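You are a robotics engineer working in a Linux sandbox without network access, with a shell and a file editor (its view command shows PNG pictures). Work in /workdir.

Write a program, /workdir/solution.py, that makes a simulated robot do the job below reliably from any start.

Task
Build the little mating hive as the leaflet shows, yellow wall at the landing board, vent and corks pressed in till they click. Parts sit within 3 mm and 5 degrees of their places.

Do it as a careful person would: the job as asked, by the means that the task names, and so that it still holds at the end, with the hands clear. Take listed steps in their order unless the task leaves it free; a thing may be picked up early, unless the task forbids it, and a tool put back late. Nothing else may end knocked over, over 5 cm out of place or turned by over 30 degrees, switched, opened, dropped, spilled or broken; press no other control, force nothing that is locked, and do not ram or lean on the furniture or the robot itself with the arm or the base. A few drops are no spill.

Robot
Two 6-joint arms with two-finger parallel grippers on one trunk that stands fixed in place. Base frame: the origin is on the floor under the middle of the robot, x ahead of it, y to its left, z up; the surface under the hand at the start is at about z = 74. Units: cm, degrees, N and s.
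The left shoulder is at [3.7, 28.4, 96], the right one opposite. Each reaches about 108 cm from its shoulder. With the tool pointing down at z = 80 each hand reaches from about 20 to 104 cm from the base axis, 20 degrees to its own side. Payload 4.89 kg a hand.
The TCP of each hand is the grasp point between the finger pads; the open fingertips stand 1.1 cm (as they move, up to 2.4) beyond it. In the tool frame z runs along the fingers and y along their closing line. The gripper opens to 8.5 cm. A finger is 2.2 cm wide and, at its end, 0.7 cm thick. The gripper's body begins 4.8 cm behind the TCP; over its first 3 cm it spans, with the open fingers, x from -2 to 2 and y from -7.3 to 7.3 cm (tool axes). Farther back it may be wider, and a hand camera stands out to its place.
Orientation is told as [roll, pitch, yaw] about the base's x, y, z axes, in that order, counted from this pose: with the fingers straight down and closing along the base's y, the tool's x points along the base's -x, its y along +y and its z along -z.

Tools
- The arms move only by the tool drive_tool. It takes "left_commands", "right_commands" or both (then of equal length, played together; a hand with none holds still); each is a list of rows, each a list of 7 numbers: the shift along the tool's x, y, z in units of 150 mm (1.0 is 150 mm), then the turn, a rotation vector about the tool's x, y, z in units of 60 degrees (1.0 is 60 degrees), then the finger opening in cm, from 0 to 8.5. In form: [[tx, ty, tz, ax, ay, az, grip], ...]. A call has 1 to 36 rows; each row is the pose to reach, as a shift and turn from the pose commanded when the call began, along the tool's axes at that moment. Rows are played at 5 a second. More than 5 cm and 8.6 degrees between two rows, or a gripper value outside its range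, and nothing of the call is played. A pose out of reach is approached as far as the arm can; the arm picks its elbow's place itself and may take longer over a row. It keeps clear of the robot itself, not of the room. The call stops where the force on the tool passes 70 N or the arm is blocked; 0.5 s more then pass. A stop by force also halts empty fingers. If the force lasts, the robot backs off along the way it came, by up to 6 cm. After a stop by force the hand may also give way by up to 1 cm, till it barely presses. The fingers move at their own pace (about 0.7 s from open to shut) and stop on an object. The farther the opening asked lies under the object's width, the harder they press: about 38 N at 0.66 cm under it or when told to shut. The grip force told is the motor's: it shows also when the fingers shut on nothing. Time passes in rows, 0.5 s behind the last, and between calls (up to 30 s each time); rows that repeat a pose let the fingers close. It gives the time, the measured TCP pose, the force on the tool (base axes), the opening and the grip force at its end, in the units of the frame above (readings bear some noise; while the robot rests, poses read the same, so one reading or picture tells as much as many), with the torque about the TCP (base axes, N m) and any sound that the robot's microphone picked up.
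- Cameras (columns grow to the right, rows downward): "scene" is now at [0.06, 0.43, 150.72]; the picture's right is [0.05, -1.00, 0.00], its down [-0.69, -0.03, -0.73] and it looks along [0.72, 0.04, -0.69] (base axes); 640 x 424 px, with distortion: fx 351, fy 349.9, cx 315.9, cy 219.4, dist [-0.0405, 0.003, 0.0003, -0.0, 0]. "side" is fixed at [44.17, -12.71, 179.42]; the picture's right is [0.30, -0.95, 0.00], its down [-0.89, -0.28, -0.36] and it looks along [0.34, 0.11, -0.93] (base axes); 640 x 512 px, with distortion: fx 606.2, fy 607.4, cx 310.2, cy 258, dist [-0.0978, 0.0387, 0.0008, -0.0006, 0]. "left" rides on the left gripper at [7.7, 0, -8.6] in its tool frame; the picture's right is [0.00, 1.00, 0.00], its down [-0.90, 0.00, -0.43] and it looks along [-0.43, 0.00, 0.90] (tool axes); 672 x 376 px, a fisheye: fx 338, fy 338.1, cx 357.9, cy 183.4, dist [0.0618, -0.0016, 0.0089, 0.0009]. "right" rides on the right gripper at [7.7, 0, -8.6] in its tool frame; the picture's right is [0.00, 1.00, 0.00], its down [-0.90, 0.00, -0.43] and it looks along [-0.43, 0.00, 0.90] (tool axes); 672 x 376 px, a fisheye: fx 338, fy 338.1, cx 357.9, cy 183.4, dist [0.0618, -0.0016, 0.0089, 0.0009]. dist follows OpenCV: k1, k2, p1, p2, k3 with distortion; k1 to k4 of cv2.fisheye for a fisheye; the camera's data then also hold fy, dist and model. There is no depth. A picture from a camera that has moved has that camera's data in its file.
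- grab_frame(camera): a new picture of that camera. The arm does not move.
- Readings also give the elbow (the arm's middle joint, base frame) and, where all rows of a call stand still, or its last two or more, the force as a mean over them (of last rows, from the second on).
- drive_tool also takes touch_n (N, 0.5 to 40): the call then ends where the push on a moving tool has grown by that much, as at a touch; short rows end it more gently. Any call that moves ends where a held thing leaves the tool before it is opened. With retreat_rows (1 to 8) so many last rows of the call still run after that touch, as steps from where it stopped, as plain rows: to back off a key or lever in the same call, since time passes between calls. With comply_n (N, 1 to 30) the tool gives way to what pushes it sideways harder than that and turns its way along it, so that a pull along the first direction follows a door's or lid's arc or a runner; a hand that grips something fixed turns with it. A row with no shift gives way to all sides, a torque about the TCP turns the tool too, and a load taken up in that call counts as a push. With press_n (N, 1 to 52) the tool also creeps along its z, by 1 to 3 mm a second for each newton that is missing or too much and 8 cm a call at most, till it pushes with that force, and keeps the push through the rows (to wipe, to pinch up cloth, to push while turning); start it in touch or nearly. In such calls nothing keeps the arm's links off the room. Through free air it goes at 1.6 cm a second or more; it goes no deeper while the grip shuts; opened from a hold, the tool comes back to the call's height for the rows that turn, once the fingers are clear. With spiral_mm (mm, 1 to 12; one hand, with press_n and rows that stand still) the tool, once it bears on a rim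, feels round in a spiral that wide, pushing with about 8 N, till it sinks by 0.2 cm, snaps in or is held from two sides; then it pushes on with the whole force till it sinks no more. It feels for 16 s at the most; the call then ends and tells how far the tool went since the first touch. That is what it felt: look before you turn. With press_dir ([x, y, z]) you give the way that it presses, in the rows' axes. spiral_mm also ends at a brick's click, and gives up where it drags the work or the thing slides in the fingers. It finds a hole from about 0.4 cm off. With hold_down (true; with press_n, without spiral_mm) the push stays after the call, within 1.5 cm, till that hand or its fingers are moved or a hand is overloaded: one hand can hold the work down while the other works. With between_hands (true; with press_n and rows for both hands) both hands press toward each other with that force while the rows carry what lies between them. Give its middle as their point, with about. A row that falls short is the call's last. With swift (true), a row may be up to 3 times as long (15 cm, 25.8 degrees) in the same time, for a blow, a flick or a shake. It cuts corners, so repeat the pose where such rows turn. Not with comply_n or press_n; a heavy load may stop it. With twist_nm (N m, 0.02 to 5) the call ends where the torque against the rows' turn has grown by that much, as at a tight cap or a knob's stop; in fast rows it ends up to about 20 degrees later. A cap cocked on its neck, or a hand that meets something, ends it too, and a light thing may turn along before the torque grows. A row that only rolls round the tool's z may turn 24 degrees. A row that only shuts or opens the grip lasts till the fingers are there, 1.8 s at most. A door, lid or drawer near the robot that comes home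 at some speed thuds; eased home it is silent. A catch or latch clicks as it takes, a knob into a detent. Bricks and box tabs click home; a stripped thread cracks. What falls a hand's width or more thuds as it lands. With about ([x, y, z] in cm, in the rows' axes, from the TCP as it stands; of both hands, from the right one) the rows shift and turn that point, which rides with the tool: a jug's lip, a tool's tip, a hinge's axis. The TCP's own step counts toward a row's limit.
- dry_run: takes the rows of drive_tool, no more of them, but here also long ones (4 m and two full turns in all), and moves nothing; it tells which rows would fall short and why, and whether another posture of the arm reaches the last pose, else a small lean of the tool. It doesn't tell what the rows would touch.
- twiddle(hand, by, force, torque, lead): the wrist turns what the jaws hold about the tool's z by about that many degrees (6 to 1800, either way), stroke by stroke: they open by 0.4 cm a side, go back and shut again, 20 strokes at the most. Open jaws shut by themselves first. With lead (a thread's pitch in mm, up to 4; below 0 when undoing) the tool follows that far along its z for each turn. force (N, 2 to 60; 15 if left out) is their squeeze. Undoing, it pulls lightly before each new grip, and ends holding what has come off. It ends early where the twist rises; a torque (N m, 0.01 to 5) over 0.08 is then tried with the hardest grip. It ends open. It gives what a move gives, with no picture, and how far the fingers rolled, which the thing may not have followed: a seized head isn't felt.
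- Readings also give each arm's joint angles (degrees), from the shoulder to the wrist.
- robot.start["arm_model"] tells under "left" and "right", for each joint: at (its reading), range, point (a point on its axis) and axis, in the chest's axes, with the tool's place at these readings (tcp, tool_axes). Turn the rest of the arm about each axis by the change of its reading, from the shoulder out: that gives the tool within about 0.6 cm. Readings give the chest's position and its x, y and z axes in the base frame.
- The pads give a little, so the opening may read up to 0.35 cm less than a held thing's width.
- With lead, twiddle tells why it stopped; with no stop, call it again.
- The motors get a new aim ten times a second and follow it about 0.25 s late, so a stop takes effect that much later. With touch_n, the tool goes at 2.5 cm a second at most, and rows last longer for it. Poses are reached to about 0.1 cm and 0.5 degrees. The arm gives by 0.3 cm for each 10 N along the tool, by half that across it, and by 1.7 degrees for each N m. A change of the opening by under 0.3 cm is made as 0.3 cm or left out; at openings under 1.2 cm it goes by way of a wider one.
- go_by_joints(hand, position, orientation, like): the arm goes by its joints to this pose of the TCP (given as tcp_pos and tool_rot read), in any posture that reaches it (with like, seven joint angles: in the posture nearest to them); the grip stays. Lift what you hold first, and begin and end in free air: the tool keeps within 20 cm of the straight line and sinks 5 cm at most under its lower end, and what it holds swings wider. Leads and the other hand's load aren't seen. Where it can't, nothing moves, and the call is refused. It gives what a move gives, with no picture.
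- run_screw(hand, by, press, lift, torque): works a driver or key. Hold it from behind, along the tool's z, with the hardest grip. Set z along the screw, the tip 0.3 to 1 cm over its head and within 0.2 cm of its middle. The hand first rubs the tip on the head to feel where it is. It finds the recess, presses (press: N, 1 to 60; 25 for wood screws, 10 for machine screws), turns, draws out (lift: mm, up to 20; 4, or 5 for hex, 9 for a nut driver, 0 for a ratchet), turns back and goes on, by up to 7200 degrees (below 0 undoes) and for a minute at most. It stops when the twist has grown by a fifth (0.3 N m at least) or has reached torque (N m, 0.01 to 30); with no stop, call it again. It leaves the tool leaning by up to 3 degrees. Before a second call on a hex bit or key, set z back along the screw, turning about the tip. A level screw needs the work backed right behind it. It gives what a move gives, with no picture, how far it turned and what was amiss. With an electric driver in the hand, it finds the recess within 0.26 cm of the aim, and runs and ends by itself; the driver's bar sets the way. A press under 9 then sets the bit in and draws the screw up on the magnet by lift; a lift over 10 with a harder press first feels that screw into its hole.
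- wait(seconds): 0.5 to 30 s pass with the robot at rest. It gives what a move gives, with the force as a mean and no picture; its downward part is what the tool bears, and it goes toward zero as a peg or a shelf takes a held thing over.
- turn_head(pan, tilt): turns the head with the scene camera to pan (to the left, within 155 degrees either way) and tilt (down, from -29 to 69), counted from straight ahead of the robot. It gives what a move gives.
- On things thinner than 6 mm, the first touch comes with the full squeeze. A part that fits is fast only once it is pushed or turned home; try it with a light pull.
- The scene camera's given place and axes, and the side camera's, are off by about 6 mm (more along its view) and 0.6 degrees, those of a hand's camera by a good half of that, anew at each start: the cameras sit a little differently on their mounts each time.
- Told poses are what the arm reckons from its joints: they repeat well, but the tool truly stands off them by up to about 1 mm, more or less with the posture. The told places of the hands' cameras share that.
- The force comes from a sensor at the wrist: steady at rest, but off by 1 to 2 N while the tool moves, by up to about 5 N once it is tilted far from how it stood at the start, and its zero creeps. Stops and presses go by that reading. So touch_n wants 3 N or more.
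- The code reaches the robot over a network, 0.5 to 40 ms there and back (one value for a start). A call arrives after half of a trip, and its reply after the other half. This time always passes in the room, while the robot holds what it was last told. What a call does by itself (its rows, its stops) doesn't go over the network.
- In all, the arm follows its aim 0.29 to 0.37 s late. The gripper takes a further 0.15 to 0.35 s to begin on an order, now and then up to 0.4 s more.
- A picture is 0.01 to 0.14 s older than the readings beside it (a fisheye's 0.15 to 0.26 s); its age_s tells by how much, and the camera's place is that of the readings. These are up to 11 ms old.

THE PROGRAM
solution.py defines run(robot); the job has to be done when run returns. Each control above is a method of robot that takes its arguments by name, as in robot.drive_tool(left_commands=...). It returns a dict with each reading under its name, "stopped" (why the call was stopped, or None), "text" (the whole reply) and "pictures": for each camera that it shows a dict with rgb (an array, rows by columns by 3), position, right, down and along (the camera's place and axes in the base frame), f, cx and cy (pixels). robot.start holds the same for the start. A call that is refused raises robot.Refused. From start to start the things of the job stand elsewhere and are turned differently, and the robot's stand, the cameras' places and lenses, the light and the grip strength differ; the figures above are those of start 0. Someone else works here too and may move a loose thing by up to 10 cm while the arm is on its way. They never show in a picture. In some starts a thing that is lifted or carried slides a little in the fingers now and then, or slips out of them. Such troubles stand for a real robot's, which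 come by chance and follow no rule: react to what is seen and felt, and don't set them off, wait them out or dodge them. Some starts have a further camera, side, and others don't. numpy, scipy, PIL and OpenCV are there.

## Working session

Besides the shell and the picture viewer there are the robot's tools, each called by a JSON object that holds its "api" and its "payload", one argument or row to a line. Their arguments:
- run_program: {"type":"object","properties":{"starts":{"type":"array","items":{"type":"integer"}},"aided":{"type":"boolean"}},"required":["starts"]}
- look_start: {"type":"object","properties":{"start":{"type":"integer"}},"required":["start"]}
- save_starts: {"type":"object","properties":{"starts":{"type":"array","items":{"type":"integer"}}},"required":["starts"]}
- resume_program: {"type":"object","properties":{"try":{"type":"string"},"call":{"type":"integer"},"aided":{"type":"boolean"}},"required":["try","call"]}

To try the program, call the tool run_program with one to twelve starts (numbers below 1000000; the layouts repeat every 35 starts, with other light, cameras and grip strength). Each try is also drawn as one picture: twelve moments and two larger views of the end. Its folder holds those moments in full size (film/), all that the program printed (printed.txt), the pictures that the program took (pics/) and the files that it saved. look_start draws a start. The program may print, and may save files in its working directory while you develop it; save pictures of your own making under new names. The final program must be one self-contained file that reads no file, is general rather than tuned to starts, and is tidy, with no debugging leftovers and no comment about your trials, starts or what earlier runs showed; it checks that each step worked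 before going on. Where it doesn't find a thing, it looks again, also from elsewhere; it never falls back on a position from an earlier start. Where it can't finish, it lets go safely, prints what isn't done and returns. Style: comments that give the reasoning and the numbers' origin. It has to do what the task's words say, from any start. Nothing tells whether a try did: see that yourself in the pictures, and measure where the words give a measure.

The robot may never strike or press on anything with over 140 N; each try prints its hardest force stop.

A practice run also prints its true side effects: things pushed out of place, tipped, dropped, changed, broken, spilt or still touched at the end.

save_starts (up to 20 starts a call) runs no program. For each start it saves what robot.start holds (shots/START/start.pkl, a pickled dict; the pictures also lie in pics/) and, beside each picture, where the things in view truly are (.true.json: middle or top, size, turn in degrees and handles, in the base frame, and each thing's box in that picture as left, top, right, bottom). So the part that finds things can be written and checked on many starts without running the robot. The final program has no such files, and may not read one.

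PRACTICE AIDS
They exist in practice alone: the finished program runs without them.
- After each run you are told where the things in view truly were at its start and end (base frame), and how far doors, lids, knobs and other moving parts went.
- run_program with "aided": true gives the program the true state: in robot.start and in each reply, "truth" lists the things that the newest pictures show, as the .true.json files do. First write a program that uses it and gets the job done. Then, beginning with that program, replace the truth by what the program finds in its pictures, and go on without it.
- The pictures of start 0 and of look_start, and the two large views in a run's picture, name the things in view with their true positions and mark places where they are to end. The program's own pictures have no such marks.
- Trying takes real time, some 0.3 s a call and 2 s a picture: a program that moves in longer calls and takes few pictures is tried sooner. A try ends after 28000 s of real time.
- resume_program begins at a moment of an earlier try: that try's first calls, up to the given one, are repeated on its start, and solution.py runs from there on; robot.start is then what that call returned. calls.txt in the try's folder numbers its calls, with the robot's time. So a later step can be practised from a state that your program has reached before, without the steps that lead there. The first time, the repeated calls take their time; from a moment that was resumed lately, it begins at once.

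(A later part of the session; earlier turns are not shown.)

View /workdir/runs/032_start1032/film.png

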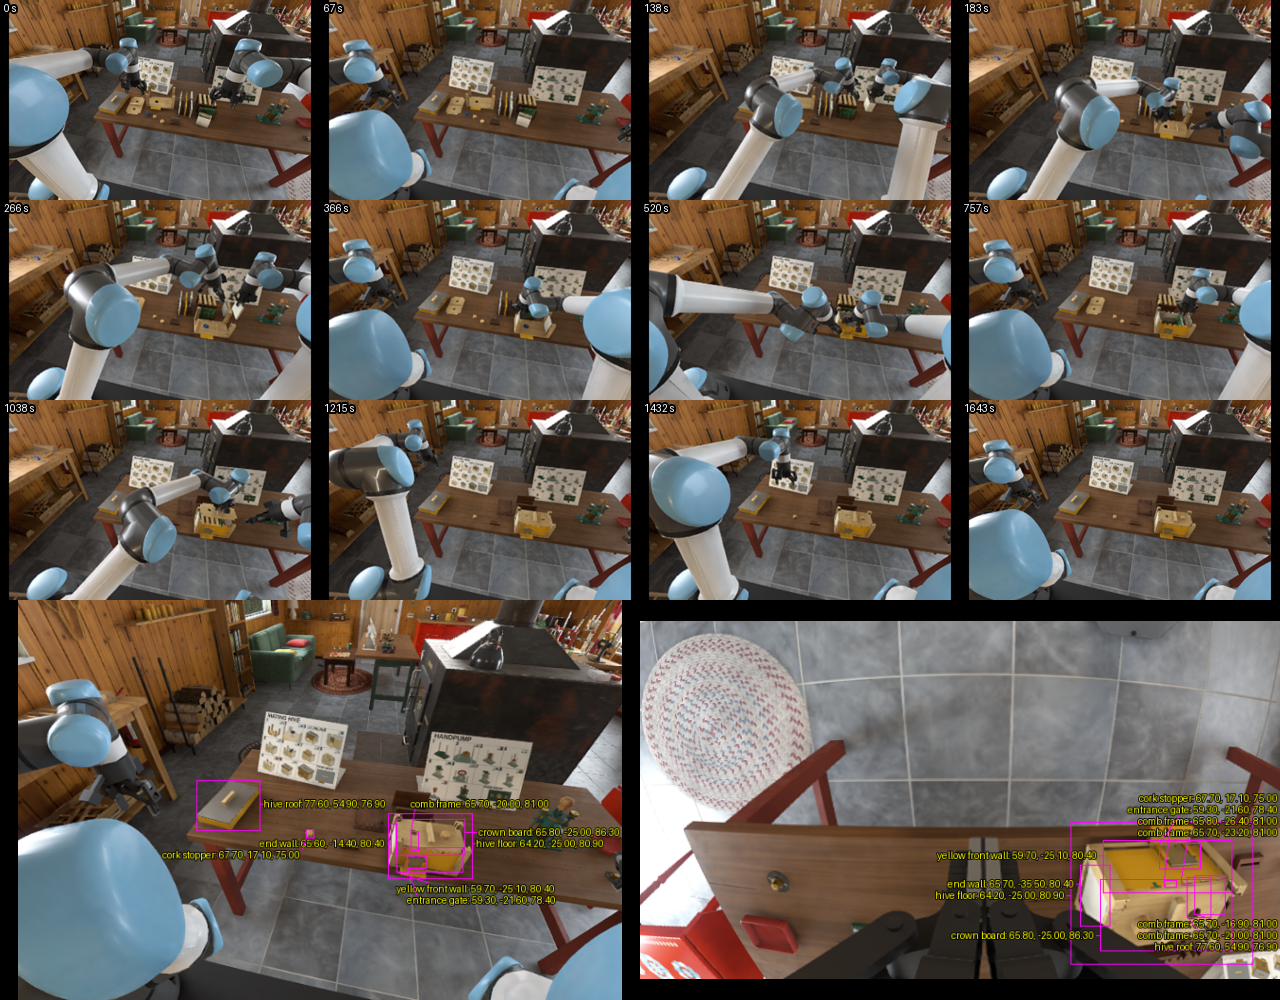

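```bash
cd /workdir && sed -n 1,360p src/80_job.py
```

```text
# ---------------------------------------------------------------- the job

# Where the hand cameras look from (x, y, tool yaw, tilt): first over the whole table from 42 cm up,
# then from the sides, which shows the gaps between the tall parts and how the cameras are turned.
OUTLOOKS = {'left': [(56, 22, 0, 0), (70, 22, 0, 12), (70, 52, 0, 12), (56, 52, 0, 0)],
            'right': [(56, -8, 0, 0), (70, -8, 0, 12), (70, -38, 0, 12), (56, -38, 0, 0)]}
SIDE_LOOKS = {'left': [(80, 45, -70, 5), (78, 22, -50, 10), (78, 30, 50, 10)],
              'right': [(80, -42, 70, 5), (78, -20, 50, 10), (78, -30, -50, 10)]}
TILES = np.array(list(itertools.product((70, 95), range(-50, 71, 30))))     # the search goes over the table piece by piece
GUIDES = {'gate': ['yellow wall'], 'excluder': ['yellow wall', 'white wall'], 'frame': ['yellow wall', 'white wall']}
SAG = 3.0                                   # how far a part may slide down the pads before it is out of them
SMALL = 'vent', 'cork', 'gate', 'feeder'    # these could bounce or roll off the table, so they are carried low and slowly
SNAP_FITS = 'vent', 'cork'
DRAG_FORCE = 8                              # several times any flat part's weight, so that the pads' friction wins
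SNAP_FORCE = 50                             # push fits take up to 45 N
# The steps by which an end that bears is slid across its slot: as wide as the slots' play, to 3 mm either way.
PROBES = 0.1 * np.diff([0, 1, -1, -2, 0, 2, 3, 1, -1, -3, -1, 1, 0])


class Builder:
    def __init__(self, robot):
        self.robot = robot
        self.arms = {side: Arm(robot, side) for side in SIDES}
        self.bench = Bench()
        self.hive, self.sited, self.built = None, False, 0
        self.astray = []                    # parts that are not where they were thought to be
        self.passed = set()                 # parts that cannot be found or stood up for now

    # ------------------------------------------------------------ moving about

    def held(self, arm):
        return next((part for part in self.bench.parts if part.arm is arm), None)

    def other(self, arm):
        return self.arms['left' if arm.side == 'right' else 'right']

    def obstacles(self, arm):
        """All that an arm has to keep clear of, with the other hand and its load."""
        other = self.other(arm)
        return joined([self.bench.obstacles(), arm_solids(other.side, other.aim, other.gap),
                       *(moved(other.aim, part.solids()) for part in self.bench.parts if part.arm is other)])

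    def way(self, arm, goal, gap):
        load = self.held(arm)
        return route(arm.side, arm.aim, goal, gap, load.solids() if load else joined([]), self.obstacles(arm), SAG if load else 0)

    def travel(self, arm, goal, opening=None):
        gap = max(arm.gap, opening or 0)
        for _ in range(4):                  # the fingers open only where they have room
            if gap > arm.gap + 0.3 and clearance(arm_solids(arm.side, arm.aim, gap), self.bench.obstacles()) < 0.5:
                arm.rise(2.5)
        for _ in range(4):
            if (rows := self.way(arm, goal, gap)) is not None:
                return arm.sweep(rows or [goal], opening)
            # A tilted hand may first have to get out from under something.
            back = arm.aim @ frame(z=-3)
            if arm.holding or spare_reach(arm.side, back) < 0 or clearance(arm_solids(arm.side, back, arm.gap), self.obstacles(arm)) < 0.3:
                break
            arm.sweep([back])
        raise Trouble('no free way for the %s arm' % arm.side)

    def bring_over(self, arm, goal):
        """Carries the held part to over a pose: where the reach allows, so high that a part which slid is still clear."""
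        part = self.held(arm)
        if part.name in SMALL and (rows := skim(arm.side, arm.aim, goal, arm.gap, part.solids(), self.obstacles(arm))):
            arm.sweep(rows)
        self.travel(arm, next((pose for height in (SAG - 0.5, SAG / 2)
                               if spare_reach(arm.side, pose := raised(goal, height)) > 0.5), goal))

    def park(self, arm):
        if norm(between(arm.aim, PARKED[arm.side])) > 1:
            self.travel(arm, PARKED[arm.side])

    def use(self, side):
        """Gives the table to one arm."""
        self.park(self.other(self.arms[side]))
        return self.arms[side]

    # ------------------------------------------------------------ looking

    def look(self, arm):
        return View(arm, self.robot.grab_frame(camera=arm.side)['pictures'][arm.side], self.arms.values())

    def watch(self, arm):
        """Brings the other hand's camera beside the held part, as the holding hand sees a wall only edge on.

        Gives the arms that can now take a picture of the part, the holding one first.
        """
        part, other, sign = self.held(arm), self.other(arm), 1 if arm.side == 'left' else -1
        pose, middle = arm.aim @ part.pose, carry(arm.aim, part.middle())
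        outward = unit(middle[:2] - SHOULDER[:2] * [1, sign])
        swept = joined([arm_solids(arm.side, raised(arm.aim, height), arm.gap) for height in (5, 0, -7, -14)])
        spots = []
        for yaw, distance in itertools.product(range(-120, 121, 15), (30, 36, 42)):
            eye = carry(frame(*middle, yaw), distance * np.array([-0.88, 0, 0.47]))
            spot = tool(*eye, yaw, 30) @ frame(*-EYE)
            # The spot has to lie well to one side of the holding arm, and out of that hand's way up and down.
            if (sign * (eye - middle)[:2] @ [outward[1], -outward[0]] > 18 and spare_reach(other.side, spot) > 1
                    and clearance(arm_solids(other.side, spot, 8.5), swept, 5) > 4):
                face_on = min(0.65, abs(pose[:3, 1] @ unit(eye - middle)))
                spots.append((distance / 100 + abs(yaw - 40 * sign) / 300 - face_on, spot))
        for _, spot in sorted(spots, key=lambda option: option[0])[:5]:
            if self.way(other, spot, 8.5) is not None:
                try:
                    self.travel(other, spot, 8.5)
                    return [arm, other]
                except Trouble:             # the robot holds an arm back where it would meet the other one's forearm
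                    if other.stopped:
                        raise
                    self.park(other)
        return [arm]

    def look_from(self, outlooks):
        views = []
        for side, spots in outlooks.items():
            for x, y, yaw, tilt in spots:
                arm, pose = self.use(side), tool(x, y, TABLE + 42, yaw, tilt) @ frame(*-EYE)
                if spare_reach(side, pose) > 0 and self.way(arm, pose, 8.5) is not None:
                    self.travel(arm, pose, 8.5)
                    views.append(self.look(arm))
        return views

    def look_round(self, point):
        """Views of one place from several sides, by the arm that stands nearer to it."""
        side = 'left' if point[1] > 0 else 'right'
        # With a tilt of 5 degrees the camera looks at what lies 24 cm ahead of it.
        spots = [(*carry(frame(*point, yaw=yaw), [-ahead, 0, 0])[:2], yaw, 5)
                 for yaw, ahead in ((0, 30), (-45, 20), (45, 20), (0, 10))]
        return self.look_from({side: spots})

    def look_close(self, point):
        """Views of one place from near by and from up to four sides, as far apart as the reach allows."""
        views, yaws = [], []
        for side in sorted(SIDES, key=lambda side: norm(point - SHOULDER * [1, 1 if side == 'left' else -1, 1])):
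            for yaw, distance in itertools.product((0, 90, -90, 170, 45, -45, 135, -135), (24, 32)):
                # The camera looks down at 55 degrees, with the point 10 degrees off its axis, clear of the fingers.
                spot = tool(*carry(frame(*point, yaw), distance * np.array([-0.57, 0, 0.82])), yaw, 20) @ frame(*-EYE)
                if (len(views) < 4 and all(abs(wrap(yaw - other)) > 40 for other in yaws) and spare_reach(side, spot) > 0.5
                        and clearance(arm_solids(side, spot, 8.5), self.bench.obstacles()) > 2 and spot[2, 3] > point[2] + 9
                        and self.way(self.use(side), spot, 8.5) is not None):
                    self.travel(self.arms[side], spot, 8.5)
                    views.append(self.look(self.arms[side]))
                    yaws.append(yaw)
            if len(views) > 2:
                break
        return views

    def survey(self):
        self.bench = Bench()
        views, fingers = self.look_from(OUTLOOKS), []
        for arm in self.arms.values():
            own = [view for view in views if view.arm is arm]
            if not own:
                raise Trouble('the %s arm cannot look over the table' % arm.side)
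            arm.cast = find_cast(own)
            fingers.append(find_mount(arm, own))
        self.bench.take_stock(views, fingers)
        views += self.look_from(SIDE_LOOKS)
        self.bench.adjust(views, fingers)
        if self.bench.missing():
            self.bench.take_stock(views, fingers)
        if self.bench.missing():
            raise Trouble('not found: ' + ', '.join(self.bench.missing()))
        self.hive = self.bench.named('floor')[0]
        TRACE('surveyed', self)

    def sight(self, views, part, spread=None):
        """Corrects a standing part's pose by pictures.  False if it doesn't show there; then the pose stays.

        A wide search finds some edges anywhere, so it has to find more of them than a fit on the spot.
        """
        before = part.pose
        self.bench.follow(views, part, spread)
        TRACE('sight', self, views, part, before)
        seen = part.support > (0.3 if norm(part.middle() - carry(before, part.shape.middle)) < 0.3 else 0.42)
        part.pose = part.pose if seen else before
        return seen

    def confirm(self, views, part):
        if not self.sight(views, part):
            self.astray.append(part)
            raise Trouble('the %s is not where it should be' % part.name)

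    def look_at_hive(self, arms, covered):
        """Measures the hive with the first arm's camera, unless the roof covers it, and makes the second picture agree."""
        views = [self.look(arm) for arm in arms]
        if views[covered:]:
            self.confirm([views[covered]], self.hive)
            fit(views[1:], {self.hive: EXACT}, self.bench.scenery, views[1:])
            TRACE('agree', self, [view.mount for view in views[1:]], self.hive.support)
        return views

    def guesses(self, part, views, middle, reach, *more):
        """Where a lost part may be within reach of a point, or at its old place or its seat."""
        places = [part.home] + [self.hive.pose @ seat for name, seat in STEPS[self.built:][:1] if name == part.name]
        area = np.maximum(middle - reach, AREA[0]), np.minimum(middle + reach, AREA[1])
        return self.bench.guesses(part, views, area, [*places, *more])

    def inspect(self, part, guess, views):
        """A guess as it shows from near by.  Only a large part that stands upright is sure from afar."""
        if guess.support > SURE and not guess.fallen() and not part.shape.round:
            return guess
        self.bench.parts.append(guess)
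        try:
            close = self.look_close(guess.middle())
        finally:
            self.bench.parts.remove(guess)
        TRACE('close', self, close, part, guess, views)
        self.bench.align(close, guess)
        return self.guesses(part, close if len(close) > 2 else close + views, guess.middle()[:2], part.shape.radius + 3, guess.pose)[0]

    def search(self, part):
        """Looks for a part that was moved or has fallen: round its last place, then all over the table.  True if found."""
        point, views, found, known = part.middle()[:2], [], [], part in self.bench.parts
        if known:
            self.bench.parts.remove(part)
        near = [other for other in self.bench.parts if norm(other.middle()[:2] - point) < 20]
        # A part that no hand has moved is rather hidden by a fallen one than gone.
        for wide in (False,) if known and any(other.fallen() for other in near) else (False, True):
            views += self.look_from(OUTLOOKS) if wide else self.look_round(point)
            TRACE('views', self, views, part, _TRUTH[0])
            for other in self.bench.parts if wide else near:
                self.sight(views, other)
            guesses = [guess for middle in (TILES if wide else [point]) for guess in self.guesses(part, views, middle, 22)]
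            fresh = distinct(found + ranked(guesses), 3.0)
            for guess in [guess for guess in fresh if guess not in found and guess.support > 0.3][:4 if wide else 2]:
                TRACE('guess', self, guess)
                if all(other.support < SURE for other in found):
                    found.append(self.inspect(part, guess, views))
                    TRACE('guess', self, found[-1])
            best = max((guess for guess in found if guess.support > 0.4), key=Part.merit, default=None)
            if best and best.support > SURE:
                break
        if best or known:
            self.bench.parts.append(part)
        if best:
            part.pose, part.support = best.pose, best.support
            self.astray.remove(part)
            self.check_on([other for other in self.bench.parts if other is not part
                           and (other in near or norm(other.middle() - part.middle()) < 15)], views)
        return bool(best)

    def check_on(self, parts, views):
        """Notes those parts as astray that should show well in some views and don't."""
        for part in parts:
            if not self.sight(views, part) and part.hits > 60 * part.support and part not in self.astray:
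                self.astray.append(part)

    def recheck(self):
        """After a trouble of unknown cause: looks whether everything still stands where it stood."""
        views = self.look_from(OUTLOOKS)
        self.check_on(self.bench.parts, views)
        if not self.astray:
            self.bench.map_table(self.bench.chart(views))

    # ------------------------------------------------------------ taking a part

    def plan(self, part, target, hover, but=()):
        return best_plan(part, target, hover, self.bench.obstacles([part, *but]))

    def take(self, part, plan):
        """Takes a part as planned and lifts it clear."""
        arm, grip = self.use(plan.side), plan.grip
        TRACE('plan', self, part, plan)
        self.travel(arm, grip.backed(part.pose @ grip.pose, 5), grip.opening)
        for _ in range(2):
            before = part.pose
            self.confirm([self.look(arm)], part)
            # One near picture measures no better than the earlier ones together, so a small difference is split.
            if norm((difference := between(before, part.pose))[:3]) < 0.5:
                part.pose = before @ screw(difference / 2)
            pose = part.pose @ grip.pose
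            arm.line_up(grip.backed(pose, 5))
            if arm.move(pose, step=0.5, touch_n=4) or norm(between(arm.pose, pose)[:3]) < 0.25:
                if arm.grasp(grip.width):
                    part.home = part.home if part.fallen() else part.pose
                    part.arm, part.grip, part.pose = arm, grip, inverse(grip.pose)
                    arm.rise(3 if isinstance(grip, Pinch) else lift_for(part))
                    return arm
                arm.release(grip.opening)
            arm.sweep(line(arm.side, arm.aim, grip.backed(pose, 5), 2.0))
        self.astray.append(part)
        raise Trouble('could not take the ' + part.name)

    def check_hold(self, views, part):
        """Measures how the part lies between the pads.  It slides and turns mostly in their plane."""
        pads_plane, before = inverse(part.pose), part.pose
        fit(views, {part: doubt(0.15, 0.03, 0.1, 0.15, 0.6, 0.15, about=pads_plane)}, self.bench.scenery)
        TRACE('sight', self, views, part, before)
        # The edges of the small round parts hardly move with a tilt, so a false one comes cheap.
        gain = 1.4 if part.shape.round else 1.12
        self.bench.reconsider(views, part, before, doubt(0.6, 0.03, 1.0, 0.15, 6, 0.15, about=pads_plane), gain)
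        if part.support < 0.55:
            self.bench.reconsider(views, part, before @ frame(z=-1.5), doubt(1.2, 0.1, 1.8, 3, 22, 2, about=pads_plane), gain, 30000)
        if norm(between(inverse(part.grip.pose), part.pose)[3:]) > 7:
            raise Trouble('the %s has turned in the fingers' % part.name)

    # ------------------------------------------------------------ setting a part down

    def lower(self, arm, goal):
        """Goes straight down to the goal, slowly at the end.  Gives the height over it at which the hand was stopped."""
        rows, height = [], arm.aim[2, 3] - goal[2, 3]
        while height > -0.6:
            height -= 0.12 if height < 1.2 else 0.4
            rows.append(raised(goal, height))
        arm.play(rows, touch_n=3)
        arm.aim = raised(goal, arm.aim[2, 3] - goal[2, 3])
        return arm.pose[2, 3] - goal[2, 3]

    def feel_in(self, arm, seat, entries, drop=0, lean=np.eye(4)):
        """Lowers the held part into its seat, or to the drop's height over it.  True if it got there.

        The slots have no lead-in and half a millimetre of play, and a long part turns between the pads
        under 3 N at its end.  So at the entries it goes down in small steps and reads the force at rest.
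        Where it bears, the torque tells on which end; that end is slid to and fro across its slot
        and drawn off the slot's far side, until the push is gone.  The feeder would rather tip in the pads
        than slide, so it hops as a whole, in steps that suit its wider play.
        """
        part = self.held(arm)
        half, inward, hops = part.shape.high[0], -1 if part.name == 'roof' else 1, part.name == 'feeder'
        levels, end = [*entries, 0], drop or -0.6
        height = (arm.aim @ part.pose)[2, 3] - seat[2, 3]
        along, across, tries, wary = 0.0, np.zeros(2), np.zeros(2, int), 0

        def pose(over):
            return seat @ frame(along, across.mean(), over, np.degrees((across[1] - across[0]) / (2 * half))) @ lean @ inverse(part.pose)

        def load():
            arm.move(pose(height), rest=5)
            return np.r_[arm.force @ seat[:3, :3], 100 * arm.torque @ seat[:3, :3]]

        free = load()
        while height > end:
            clear_to = max([entry + 0.4 for entry in levels if entry - 0.5 < height] + [end])
            if height - clear_to > 0.2 and wary <= 0:
                # Once both ends are well in their slots, only friction can hold the part back.
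                depth = min([entry - height for entry in levels if entry > height], default=-1)
                clear_to = max(clear_to, height - 2.2) if 0 < depth < 2.5 else clear_to
                if arm.move(pose(clear_to), step=0.4, touch_n=3 if depth < 2.5 else 10):
                    height = clear_to
                else:
                    height, wary = (arm.pose @ part.pose)[2, 3] - seat[2, 3], 4
                    TRACE('touched', self, height)
                continue
            height, wary = height - 0.15, wary - 1
            while (felt := load() - free)[2] > max(1.6, 14 / half):
                spot = (((arm.pose @ part.pose)[2, 3] - arm.pose[2, 3]) * felt[0] - felt[4]) / felt[2] / half
                TRACE('bears', self, height, felt, spot, along, across)
                if height < max(0.5, 1.2 * drop):
                    return True
                ends = np.array([spot < 0.3, spot > -0.3])
                if height > levels[0] - 2.5:
                    along = np.clip(along + inward * 0.05 * (int(ends[0]) - int(ends[1])), -0.45, 0.45)
                ends |= hops
                if tries[ends].max() == len(PROBES):
                    along, across[:] = 0.0, 0.0                 # drawn out askew, it would take its guides along
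                    arm.move(pose(height))
                    return False
```

```bash
cd /workdir && sed -n 360,700p src/80_job.py
```

```text
                    return False
                across[ends] += PROBES[tries[ends].max()] * (2 if hops else 1)
                tries[ends], wary = tries[ends].max() + 1, 4
                if hops:
                    arm.move(pose(height + 0.5))
        return drop > 0

    def press_in(self, arm, goal):
        """Lowers a round part into its hole and presses it home.  True if it got into the hole."""
        arm.heard.clear()
        down = (goal[:3, :3].T @ [0, 0, -1]).tolist()
        # The plug is 0.6 cm long, and the catch takes 0.2 cm before its end.
        if self.lower(arm, goal) > 0.4:
            arm.play([arm.aim] * 3, press_n=12, press_dir=down, spiral_mm=5)
        TRACE('lowered', self, arm.pose[2, 3] - goal[2, 3])
        if arm.pose[2, 3] - goal[2, 3] > 0.45 and 'snap' not in arm.heard:
            return False
        arm.play([arm.aim] * 12, press_n=SNAP_FORCE, press_dir=down)
        TRACE('pressed', self, arm.pose[2, 3] - goal[2, 3], arm.force, arm.heard)
        return True

    def press_on(self, part):
        """Presses on top of a part with the shut fingers.  True if it clicks."""
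        _, side, grip = min(takings(part, self.bench.obstacles([part])), key=lambda option: option[0], default=(0, None, None))
        if not side:
            raise Trouble('cannot reach the %s to press it' % part.name)
        # A tilted hand presses with the lower edge of its fingertips.
        arm, pose = self.use(side), part.pose @ grip.pose
        pose[:3, 3] = carry(part.pose, [0, 0, part.shape.high[2]])
        pose = pose @ frame(x=np.sign(pose[2, 0].round(1)) * 1.0, z=-fingertip(0))
        self.travel(arm, raised(pose, 3), 0)
        arm.heard.clear()
        self.lower(arm, pose)
        arm.play([arm.aim] * 15, press_n=SNAP_FORCE + 2, press_dir=(pose[:3, :3].T @ [0, 0, -1]).tolist())
        arm.rise(5)
        return 'snap' in arm.heard

    def let_go(self, arm, place):
        part = self.held(arm)
        arm.release(part.grip.release)
        part.arm, part.pose = None, slid(place, arm.pose @ part.pose)
        arm.sweep(line(arm.side, arm.aim, part.grip.backed(arm.aim, 5), 2.0))

    def put(self, arm, place):
        """Sets the held part on the table, or into its rack."""
        part = self.held(arm)
        entry = RACKS[part.name][-1][1][2] if part.name in RACKS and np.allclose(place[2], rest_pose(part.name)[2], atol=0.05) else 0
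        hover = max(3, entry + 1.6)
        for _ in range(3):
            self.bring_over(self.use(arm.side), raised(place, hover) @ inverse(part.pose))
            self.check_hold([self.look(each) for each in self.watch(arm)], part)
            goal = place @ inverse(part.pose)
            arm.line_up(raised(goal, hover))
            if self.feel_in(arm, place, [entry]) if entry else self.lower(arm, goal) < 0.8:
                break
            arm.rise(goal[2, 3] + hover - arm.aim[2, 3])
        else:
            raise Trouble('cannot set the %s down' % part.name)
        self.let_go(arm, place)
        if part.fallen():
            self.astray.append(part)
        else:
            self.confirm([self.look(arm)], part)

    def set_down(self, arm):
        """Sets the held part on a free place of the table, as upright as the hold allows."""
        part = self.held(arm)
        part.grip = copy.copy(part.grip)
        part.grip.pose = inverse(part.pose)
        self.use(arm.side)
        for place in itertools.islice(stands(self.bench, part, spare_places(self.bench, part), arm.side, part.grip), 0, 60, 4):
            if self.way(arm, raised(place, 3) @ part.grip.pose, arm.gap):
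                TRACE('stand', self, place[:3, 3], place[:3, 2])
                return self.put(arm, place)
        raise Trouble('no room to set the %s down' % part.name)

    def pinch(self, part, plan):
        """Takes a part that no usual grip fits, and sets it down in the open."""
        part.pose = part.pose @ plan.turn
        self.set_down(self.take(part, plan))

    def shift(self, part, places):
        """Moves a part to the first of some free places on the table to which it can be brought."""
        for place in places:
            plan = self.plan(part, place, 3.0)
            if plan:
                return self.put(self.take(part, plan), place @ plan.turn)
        raise Trouble('no room to move the %s to' % part.name)

    def clear_way(self, part, target, hover):
        """Sets aside the small things that keep the hand from bringing a part to a target."""
        loose = [other for other in self.bench.named(*MOVABLE) if other is not part]
        plan = None if self.plan(part, target, hover) else self.plan(part, target, hover, loose)
        if plan:
            needed = joined([solids(target, part.shape.boxes)] + [arm_solids(plan.side, pose @ plan.grip.pose, plan.grip.opening)
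                                                                  for pose in (part.pose, target @ plan.turn)])
            for other in loose:
                if clearance(other.solids(), needed) < 1.5:
                    self.shift(other, spare_places(self.bench, other, needed[needed[:, 2] < TABLE + 20])[:60:4])

    # ------------------------------------------------------------ building

    def site_floor(self):
        """Step 1: sets the floor down where every part can be brought to it."""
        for site, in_way in building_sites(self.bench, STEPS[self.built:]):
            TRACE('site', self, site, in_way)
            stays = np.allclose(site, self.hive.pose)
            if stays or self.plan(self.hive, site, 3.0, self.bench.named(*MOVABLE)):
                plate = solids(site, self.hive.shape.boxes)
                for part in in_way:
                    self.shift(part, spare_places(self.bench, part, plate)[:60:4])
                if not stays:
                    self.clear_way(self.hive, site, 3.0)
                    self.shift(self.hive, [site])
                self.sited = True
                return
        raise Trouble('no place for the hive within reach')

    def seat_pose(self, views, name, seat):
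        """Where the seat is now.  Notches and rails go with their walls, which have 1 mm of play lengthwise."""
        slides = []
        for guide in GUIDES.get(name, []):
            nominal = self.hive.pose @ dict(STEPS)[guide]
            wall = Part(guide, nominal)
            fit(views, {wall: doubt(0.1, 0.03, 0.02, 0.1, 0.05, 0.1)}, self.bench.scenery, reaches=(3, 2, 1.5))
            slides.append(between(nominal, wall.pose)[:2])
        if not slides:
            return self.hive.pose @ seat
        skew = np.degrees((slides[0][0] - slides[-1][0]) / 11.4)
        return self.hive.pose @ shifted(seat, [*np.mean(slides, 0), 0]) @ frame(yaw=skew)

    def off_seat(self, part, seat):
        """How far a part is from a seat, as a share of the allowed 5 degrees and 3 mm (with 0.5 mm for the measure's error)."""
        errors = [between(self.hive.pose @ seat @ turn, part.pose) for turn in turns(part.name)]
        return min(max(norm(error[:3]) / 0.35, norm(error[3:5 if part.shape.round else 6]) / 5) for error in errors)

    def check_seat(self, views, part, seat):
        """Measures a part that was let go at its seat, where it may also have caught too high.  True if it sits well."""
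        # The posts hide a wall's ends, but they also hold them in place.
        along, part.pose = 0.02 if part.name.endswith('wall') else 0.4, self.hive.pose @ seat
        seen = self.sight(views, part, doubt(along, 0.15, 0.03, 0.3, 0.3, 1))
        seen |= self.bench.reconsider(views, part, raised(self.hive.pose @ seat, 0.6), doubt(along, 0.15, 0.6, 0.3, 2, 1), 1.15)
        return seen and self.off_seat(part, seat) <= 1

    def bring(self, part, seat):
        """Takes a part for its seat.  If no arm reaches both, the part or else the hive is moved first."""
        target, hover = target_for(part.name, seat, self.hive), hover_for(part.name, seat)

        def onward(place):
            return any(plans(Part(part.name, place), target, hover, self.bench.obstacles([part])))

        self.clear_way(part, target, hover)
        plan = self.plan(part, target, hover)
        if not plan:
            if not takings(part, self.bench.obstacles([part])) and (way_out := righting(self.bench, part)):
                self.pinch(part, way_out)
            elif part.pose[2, 3] < TABLE + 0.2 and part.name not in BROAD:
                self.shift(part, filter(onward, spare_places(self.bench, part)[:200:4]))
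            else:
                self.site_floor()
            target = target_for(part.name, seat, self.hive)
            self.clear_way(part, target, hover)
            plan = self.plan(part, target, hover)
        if not plan:
            raise Trouble('no grip reaches both the %s and its place' % part.name)
        return self.take(part, plan), plan, raised(target @ plan.turn, hover)

    def insert(self, part, seat):
        arm, plan, over = self.bring(part, seat)
        hover = hover_for(part.name, seat)
        for _ in range(3):
            self.bring_over(arm, over @ inverse(part.pose))
            lookers = self.watch(arm)
            views = self.look_at_hive(lookers, part.name == 'roof')
            self.check_hold(views, part)
            place = self.seat_pose(views, part.name, seat) @ plan.turn
            # Pads that stand over the gate's face would hold it off the wall, so it leans out and its foot finds the wall.
            lean = inverse(plan.turn) @ frame(y=0.05, roll=3) @ plan.turn if part.name == 'gate' else np.eye(4)
            goal = place @ lean @ inverse(part.pose)
            arm.line_up(raised(goal, hover))
            if (self.press_in(arm, goal) if part.name in SNAP_FITS else
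                    self.feel_in(arm, place, [entry - seat[2, 3] for entry in ENTRIES[part.name]], plan.drop, lean)):
                break
            arm.rise(goal[2, 3] + hover - arm.aim[2, 3])
        else:
            raise Trouble('the %s does not go in' % part.name)
        part.clicked = 'snap' in arm.heard
        self.let_go(arm, place)
        views = self.look_at_hive(lookers, part.name == 'roof')
        if part.name in SNAP_FITS and part.clicked:
            part.pose = self.hive.pose @ seat
        elif not self.check_seat(views, part, seat @ plan.turn):
            self.astray.append(part)
            raise Trouble('the %s does not show in its place' % part.name)

    def build_in(self):
        """Does the leaflet's next step."""
        name, seat = STEPS[self.built]
        part = self.bench.nearest(name, self.hive.pose @ seat, self.astray)
        if not part:
            raise Trouble('the %s is lost, or lies where no hand gets hold of it' % name)
        if not self.sited:
            self.site_floor()
        if self.off_seat(part, seat) > 1:
            self.insert(part, seat)
        TRACE('off seat', self, self.off_seat(part, seat))
        if name in SNAP_FITS and not part.clicked and not self.press_on(part):
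            raise Trouble('the %s does not click' % name)
        self.bench.parts.remove(part)
        self.hive.shape = self.hive.shape.plus(part.shape, seat)
        self.built += 1

    # ------------------------------------------------------------ after a trouble

    def empty_hands(self):
        """Puts down what a hand still holds: where it came from if it lies in the fingers as it did there, else on the table."""
        for arm in self.arms.values():
            part = self.held(arm)
            if part and arm.holding:
                home = part.home @ inverse(part.pose)
                if (not isinstance(part.grip, Pinch) and spare_reach(arm.side, raised(home, 5)) > 0
                        and hand_room(arm.side, home, part.grip.release, self.bench.obstacles(), 6) > 0.06):
                    part.grip = Grip(inverse(part.pose), part.grip.width, part.grip.opening, part.grip.release, 0)
                    try:
                        self.put(arm, part.home)
                    except Trouble as trouble:
                        print(trouble)
            if part and part.arm and arm.holding:
                self.set_down(arm)
            elif part and part.arm:
                part.arm, part.pose = None, arm.pose @ part.pose
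                self.bench.parts.remove(part)
                self.astray.append(part)

    def drag(self, part, side, opening, poses):
        """Slides a flat part along under the fingertips."""
        arm = self.use(side)
        TRACE('drag', self, side, poses[0][:3, 3], poses[-1][:3, 3])
        self.travel(arm, raised(poses[0], 4), opening)
        self.lower(arm, poses[0])
        part.pose = shifted(part.pose, poses[-1][:3, 3] - poses[0][:3, 3])
        self.astray.append(part)
        for first in range(0, len(poses), 25):
            rows = [raised(pose, arm.aim[2, 3] - pose[2, 3]) for pose in poses[first:first + 25]]
            arm.play([arm.aim] * 4 + rows + rows[-1:] * 2, press_n=DRAG_FORCE)
        arm.rise(5)

    def make_way(self, part):
        """Moves what keeps a flat part from being slid to the table's edge, the light things rather than the hive."""
        trial = copy.copy(self.bench)
        for names in ((), ('crown board',), ('floor',), BROAD):
            loose = self.bench.named(*MOVABLE, *names)
            trial.parts = [other for other in self.bench.parts if other not in loose]
            if way := dragging(trial, part):
                lane = joined(solids(shifted(part.pose, (pose - way[2][0])[:3, 3]), part.shape.boxes) for pose in way[2])
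                for other in loose:
                    if clearance(other.solids(), lane) < 2.5:
                        self.sited &= other is not self.hive
                        self.shift(other, spare_places(self.bench, other, lane)[:200:4])
                        return True
        return False

    def right(self, part):
        """One move toward getting a fallen part back on its foot, out of a tight place first.  False if there is none."""
        plan = righting(self.bench, part)
        in_open = clearance(part.solids(), self.bench.standing([part])) > 0.5
        way = not plan and in_open and dragging(self.bench, part)
        plan = plan or not way and righting(self.bench, part, anyhow=True)
        if plan:
            self.pinch(part, plan)
        elif way := way or dragging(self.bench, part):
            self.drag(part, *way)
        return bool(plan or way) or self.make_way(part)

    def recover(self):
        """Frees the hands, finds out how things stand and stands up what has fallen.

        A part that is hidden or hemmed in is passed over, and tried again whenever another one has been moved.
        """
        self.empty_hands()
        if self.passed.issuperset(self.astray):
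            self.recheck()
        self.passed = set()
        for _ in range(14):
            astray = [part for part in self.astray if part not in self.passed]
            fallen = [part for part in self.bench.parts if part.fallen() and part not in self.passed]
            if not astray and not fallen:
                break
            part = astray[0] if astray else max(fallen, key=lambda part: part.middle()[2])
            if not (self.search(part) if astray else self.right(part)):
                self.passed.add(part)
            elif not astray:
                self.passed.clear()
        if astray or fallen or self.hive in self.passed:
            raise Trouble('things are still out of order')

    def persist(self, step):
        """Does a step, and after a trouble tries again."""
        for attempt in range(10):
            try:
                if attempt and self.hive:
                    self.recover()
                return step()
            except FAULTS as trouble:
                print(trouble)
                TRACE('TROUBLE', self, trouble)
        raise Trouble('gave up')

    def clear_off(self, arm):
        """Leaves a hand empty and out of the way.  What it still holds is lowered till it touches, and let go there."""
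        if (part := self.held(arm)) and arm.holding:
            self.lower(arm, part.shape.on_table(arm.aim @ part.pose) @ inverse(part.pose))
            self.let_go(arm, arm.pose @ part.pose)
        self.park(arm)

    def build(self):
        self.persist(self.survey)
        self.persist(self.site_floor)
        while self.built < len(STEPS):
            TRACE('step', self, self.built, STEPS[self.built][0])
            self.persist(self.build_in)


def run(robot):
    builder = Builder(robot)
    for task in (builder.build, builder.empty_hands, *(functools.partial(builder.clear_off, arm) for arm in builder.arms.values())):
        try:
            task()
        except FAULTS as trouble:
            print(trouble)
    if builder.built < len(STEPS):
        print('Not built in:', ', '.join(name for name, _ in STEPS[builder.built:]))
```

```bash
cd /workdir && cat src/30_arm.py && ls runs/032_start1032 && grep -n "" runs/032_start1032/calls.txt | awk 'NR>=470 && NR<=560' | cut -d: -f2- | paste - - - - && ls runs/032_start1032/pics | grep png | sort -n | tail -70 | paste - - - - - - - - - -
```

```text
# ---------------------------------------------------------------- arm and hand

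DOWN = np.diag([-1., 1., -1., 1.])          # the tool's axes with roll, pitch and yaw at zero
EYE = np.array([7.7, 0., -8.6])             # the hand camera in the tool frame
SHOULDER = np.array([6., 42., 96.])         # where the left arm's first two axes cross (arm_model)
WRIST_TO_TCP, WRIST_LINK, WRIST_OFFSET = 24.2, 10.0, 12.7      # from arm_model
UPPER_ARM, FOREARM, STRETCH = 42.5, 39.2, 81.4                 # the elbow keeps a bend
BEND, TWIST = 266.0, 168.0                  # the first wrist joint ends at 273, the last one at 175


def tool(x, y, z, yaw=0., tilt=0.):
    """A tool pose.  A positive tilt points the fingers away from the camera's side."""
    return frame(x, y, z, yaw, -tilt) @ DOWN


def fingertip(gap):
    """How far the tips stand beyond the TCP: they swing on 5.9 cm links, from 2.4 shut to 1.1 open."""
    return np.sqrt(5.9 ** 2 - (gap / 2 - 0.5) ** 2) - 3.47


def finger_boxes(gap):
    """Pads, finger backs and links in the tool frame, measured in pictures of the other hand."""
    inner, tip = gap / 2, fingertip(gap)
    both = dict(xs=(1,), ys=(1, -1))
    return (mirrored(-1.1, 1.1, inner, inner + 0.65, tip - 3.75, tip, **both)
            + mirrored(-0.8, 0.8, inner + 0.65, inner + 1.25, tip - 3.75, tip - 0.65, **both)
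            + mirrored(-1.35, 1.35, inner + 0.1, inner + 3.0, tip - 5.5, tip - 3.5, **both))


def hand_boxes(gap):
    """The whole hand: fingers, linkage, palm, body, the plug on one side and the camera on the other."""
    return finger_boxes(gap) + [
        *mirrored(-1.9, 1.9, gap / 2, 6.0 + 0.15 * gap, -8.0, fingertip(gap) - 5.2, xs=(1,)),
        slab(2.0, 6.0 + 0.15 * gap, -10.0, -4.8), slab(3.8, 4.2, -24.0, -9.5),
        box(-5.6, -3.0, -2.0, 2.0, -12.0, -7.9), box(6.2, 9.9, -4.5, 4.5, -12.5, -8.0)]


def posture(side, poses):
    """Inverse kinematics as far as planning needs it, for one pose or many.

    Gives the distance that upper arm and forearm span, the angles of the last and the first wrist joint,
    the middle of the wrist and the horizontal axis that the shoulder, elbow and first wrist joint share.
    """
    sign = 1 if side == 'left' else -1
    along = poses[..., :3, 2]
    wrist = poses[..., :3, 3] - WRIST_TO_TCP * along
    out = wrist - SHOULDER * [1, sign, 1]
    azimuth = np.arctan2(out[..., 1], out[..., 0]) + sign * np.arcsin(
        WRIST_OFFSET / np.maximum(norm(out[..., :2]), WRIST_OFFSET))
    axis = np.stack([-np.sin(azimuth), np.cos(azimuth), 0 * azimuth], -1)
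    link = unit(np.cross(along, axis))
    span, forward, back = out - WRIST_LINK * link + sign * WRIST_OFFSET * axis, np.cross(axis, [0, 0, 1]), -poses[..., :3, 0]
    stretch = norm(span)
    twist = np.degrees(np.arctan2(dot(back, np.cross(link, along)), dot(back, link)))
    bend = np.degrees(np.arctan2(dot(span, forward), span[..., 2]) + np.arctan2(link[..., 2], dot(link, forward))
                      + np.arccos(np.clip((stretch ** 2 + FOREARM ** 2 - UPPER_ARM ** 2) / (2 * stretch * FOREARM), -1, 1)))
    return stretch, twist, bend, wrist - WRIST_LINK * link, sign * axis


def spare_reach(side, poses, passing=False):
    """By how many cm the arm could reach farther; below 0 where a pose is out of its range.

    The wrist joints come nearer to their ends only in passing, so that there is a way out of every pose.
    """
    stretch, twist, bend, _, axis = posture(side, poses)
    # The wrist loses a degree of freedom where the tool points along the elbow's axis.
    wrist = np.min([TWIST - abs(twist), BEND - bend, 50 * (0.92 - abs(dot(axis, poses[..., :3, 2])))], 0)
    return np.minimum(STRETCH - stretch, wrist + [0, 5][passing])


def arm_solids(side, pose, gap):
    """The hand and the wrist's housings (12 cm thick), which come low when the tool tilts outward."""
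    *_, wrist, axis = posture(side, pose)
    housing = frame(*wrist, yaw=np.degrees(np.arctan2(axis[1], axis[0])))
    return joined([solids(pose, hand_boxes(gap)), solids(housing, [box(-6, 18, -6, 6, -6, 6)])])


def blend(first, second, turn, count):
    """Poses along a straight line, turning about the vertical by the given angle on the way."""
    start, end = Rotation.from_matrix(first[:3, :3]), Rotation.from_matrix(second[:3, :3])
    rest = (start.inv() * Rotation.from_euler('z', -turn, degrees=True) * end).as_rotvec()
    share = np.linspace(0, 1, count + 1)[1:, None]
    poses = np.tile(np.eye(4), (count, 1, 1))
    poses[:, :3, :3] = (Rotation.from_euler('z', share * turn, degrees=True) * start
                        * Rotation.from_rotvec(share * rest)).as_matrix()
    poses[:, :3, 3] = first[:3, 3] + share * (second[:3, 3] - first[:3, 3])
    return poses


def line(side, first, second, step=4.5):
    """Rows from one pose to another, turning the way round that the last joint allows."""
    def bearing(pose):
        _, twist, *_, axis = posture(side, pose)
        forward = np.degrees(np.arctan2(axis[1], axis[0])) - (90 if side == 'left' else -90)
        return wrap(forward) + twist

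    turn = turn_between(first, second)
    turn += 360 * round((bearing(second) - bearing(first) - turn) / 360)
    lean = norm(between(frame(yaw=turn) @ first, second)[3:])
    count = max(norm(second[:3, 3] - first[:3, 3]) / step, np.hypot(turn, 1.5 * lean) / 7.5)
    return list(blend(first, second, turn, int(count) + 1))


class Trouble(Exception):
    """A step did not go as it should."""


FAULTS = Trouble, LookupError, ValueError, cv2.error        # a picture that shows nothing to fit is a trouble, too


class Arm:
    """One arm: keeps the pose it was told to take, as the rows of a call count from there."""

    def __init__(self, robot, side):
        self.robot, self.side = robot, side
        self.holding = 0.0                  # the width of what the fingers hold
        self.heard = set()
        self.note(robot.start)
        self.aim = self.pose
        self.opening = min(8.5, self.gap)
        self.mount = np.zeros(6)            # how the camera sits off its told place
        self.cast = None                    # the table's hue in this camera

    def note(self, reply):
        roll, pitch, yaw = reply[self.side + '_tool_rot']
        self.pose = frame(*reply[self.side + '_tcp_pos'], yaw, pitch, roll) @ DOWN
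        self.force = np.array(reply.get(self.side + '_mean force', reply[self.side + '_contact_force']), float)
        self.torque = np.array(reply[self.side + '_wrist_torque'], float)
        self.gap = reply[self.side + '_finger_gap']
        self.stopped = reply['stopped']
        self.heard.update(re.findall(r'\w+', ' '.join(re.findall(r'heard: (.*)', reply['text']))))

    def play(self, poses, opening=None, **options):
        """Runs through the poses.  True if nothing stopped the arm on the way."""
        if opening is not None:
            self.opening = float(np.clip(opening, 0, 8.5))
        while poses:
            rows = []
            for pose in poses[:36]:
                rows.append(between(self.aim, pose))
                if norm(rows[-1][3:]) > 130:                    # a rotation vector wraps at 180
                    break
            commands = [[*map(float, row[:3] / 15), *map(float, row[3:] / 60), self.opening] for row in rows]
            try:
                self.note(self.robot.drive_tool(**{self.side + '_commands': commands}, **options))
            except self.robot.Refused as refusal:
                raise Trouble('a move of the %s arm was refused: %s' % (self.side, refusal)) from refusal
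            ended = self.stopped or 'press_n' in options
            self.aim, poses = (self.pose, []) if ended else (poses[len(rows) - 1], poses[len(rows):])
            if self.holding and (self.gap < self.holding - 0.35 or 'left the tool' in (self.stopped or '')):
                self.holding = 0.0
                raise Trouble('the part slipped out of the %s hand' % self.side)
        return not self.stopped

    def move(self, pose, opening=None, step=4.5, rest=1, **options):
        return self.play(line(self.side, self.aim, pose, step) + [pose] * rest, opening, **options)

    def recount(self):
        """In free air the arm stands within 0.1 cm and 0.5 degrees of its aim.  If not, a stop or a press has shifted the aim."""
        error = between(self.aim, self.pose)
        lost = norm(error[:3]) > 0.13 or norm(error[3:]) > 0.6
        if lost:
            self.aim = self.pose
        return lost

    def sweep(self, poses, opening=None):
        """A move through free air, which nothing should stop.  It ends at rest, so that a picture can follow."""
        goal = poses[-1]
        for _ in range(3):
            if not self.play(poses + [goal] * 4, opening):
                break
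            self.recount()
            if norm(between(goal, self.aim)[:3]) < 0.7:
                return
            poses = line(self.side, self.aim, goal, 2.0)
        raise Trouble('the %s arm did not arrive: %s' % (self.side, self.stopped))

    def rise(self, height):
        self.sweep(line(self.side, self.aim, raised(self.aim, height), 2.0))

    def line_up(self, pose):
        """A short, exact move in free air."""
        for _ in range(2):
            if not self.move(pose, step=2.0, rest=2) or not self.recount():
                break

    def grasp(self, width):
        """Shuts the fingers.  True if they stop at that width; the pads give by up to 0.35 cm."""
        self.play([self.aim], 0)
        self.holding = self.gap if -0.4 < self.gap - width < 0.25 else 0.0
        return self.holding > 0

    def release(self, opening):
        self.holding = 0.0
        self.play([self.aim], opening)
calls.txt
film
film.png
pics
printed.txt
solution.py
470 1063.9 s drive_tool	471 1065.2 s drive_tool	472 1067.2 s drive_tool	473 1067.2 s grab_frame
474 1067.3 s grab_frame	475 1076.4 s drive_tool	476 1082.3 s drive_tool	477 1082.3 s grab_frame
478 1083.7 s drive_tool	479 1086.8 s drive_tool	480 1088.2 s drive_tool	481 1090.1 s drive_tool
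482 1093.7 s drive_tool	483 1098.2 s drive_tool	484 1104.3 s drive_tool	485 1104.3 s grab_frame
486 1104.3 s grab_frame	487 1107.1 s drive_tool	488 1110.3 s drive_tool	489 1113.4 s drive_tool
490 1115.5 s drive_tool	491 1117.5 s drive_tool	492 1119.4 s drive_tool	493 1119.4 s grab_frame
494 1119.4 s grab_frame	495 1126.5 s drive_tool	496 1131.8 s drive_tool	497 1135.3 s drive_tool
498 1139.0 s drive_tool	499 1141.0 s drive_tool	500 1142.9 s drive_tool	501 1148.8 s drive_tool
502 1153.1 s drive_tool	503 1153.1 s grab_frame	504 1156.0 s drive_tool	505 1156.0 s grab_frame
506 1159.2 s drive_tool	507 1159.2 s grab_frame	508 1162.1 s drive_tool	509 1162.1 s grab_frame
510 1165.6 s drive_tool	511 1170.5 s drive_tool	512 1170.5 s grab_frame	513 1173.4 s drive_tool
514 1173.4 s grab_frame	515 1177.1 s drive_tool	516 1177.1 s grab_frame	517 1180.0 s drive_tool
518 1180.0 s grab_frame	519 1187.7 s drive_tool	520 1191.4 s drive_tool	521 1195.1 s drive_tool
522 1197.1 s drive_tool	523 1199.0 s drive_tool	524 1204.9 s drive_tool	525 1209.2 s drive_tool
526 1209.2 s grab_frame	527 1212.0 s drive_tool	528 1212.1 s grab_frame	529 1215.3 s drive_tool
530 1215.4 s grab_frame	531 1218.2 s drive_tool	532 1218.2 s grab_frame	533 1221.7 s drive_tool
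534 1226.6 s drive_tool	535 1226.6 s grab_frame	536 1229.5 s drive_tool	537 1229.5 s grab_frame
538 1232.8 s drive_tool	539 1232.8 s grab_frame	540 1235.7 s drive_tool	541 1235.7 s grab_frame
542 1244.1 s drive_tool	543 1247.8 s drive_tool	544 1251.5 s drive_tool	545 1253.5 s drive_tool
546 1255.4 s drive_tool	547 1261.3 s drive_tool	548 1265.6 s drive_tool	549 1265.6 s grab_frame
550 1268.5 s drive_tool	551 1268.5 s grab_frame	552 1271.8 s drive_tool	553 1271.8 s grab_frame
554 1274.7 s drive_tool	555 1274.7 s grab_frame	556 1278.2 s drive_tool	557 1283.0 s drive_tool
558 1283.0 s grab_frame	559 1285.9 s drive_tool	560 1286.0 s grab_frame	
555_left.png	557_left.png	560_right.png	562_right.png	564_right.png	566_right.png	574_left.png	576_left.png	579_left.png	581_left.png
584_right.png	586_right.png	588_right.png	590_right.png	598_left.png	600_left.png	602_left.png	604_left.png	608_right.png	610_right.png
612_right.png	614_right.png	622_left.png	624_left.png	626_left.png	628_left.png	631_right.png	633_right.png	635_right.png	637_right.png
646_left.png	648_left.png	650_left.png	652_left.png	655_right.png	657_right.png	659_right.png	661_right.png	670_left.png	672_left.png
674_left.png	676_left.png	679_right.png	681_right.png	683_right.png	685_right.png	693_left.png	695_left.png	697_left.png	699_left.png
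702_right.png	704_right.png	707_right.png	709_right.png	717_left.png	719_left.png	721_left.png	723_left.png	726_right.png	728_right.png
730_right.png	732_right.png	741_left.png	743_left.png	745_left.png	747_left.png	750_right.png	752_right.png	754_right.png	756_right.png
```

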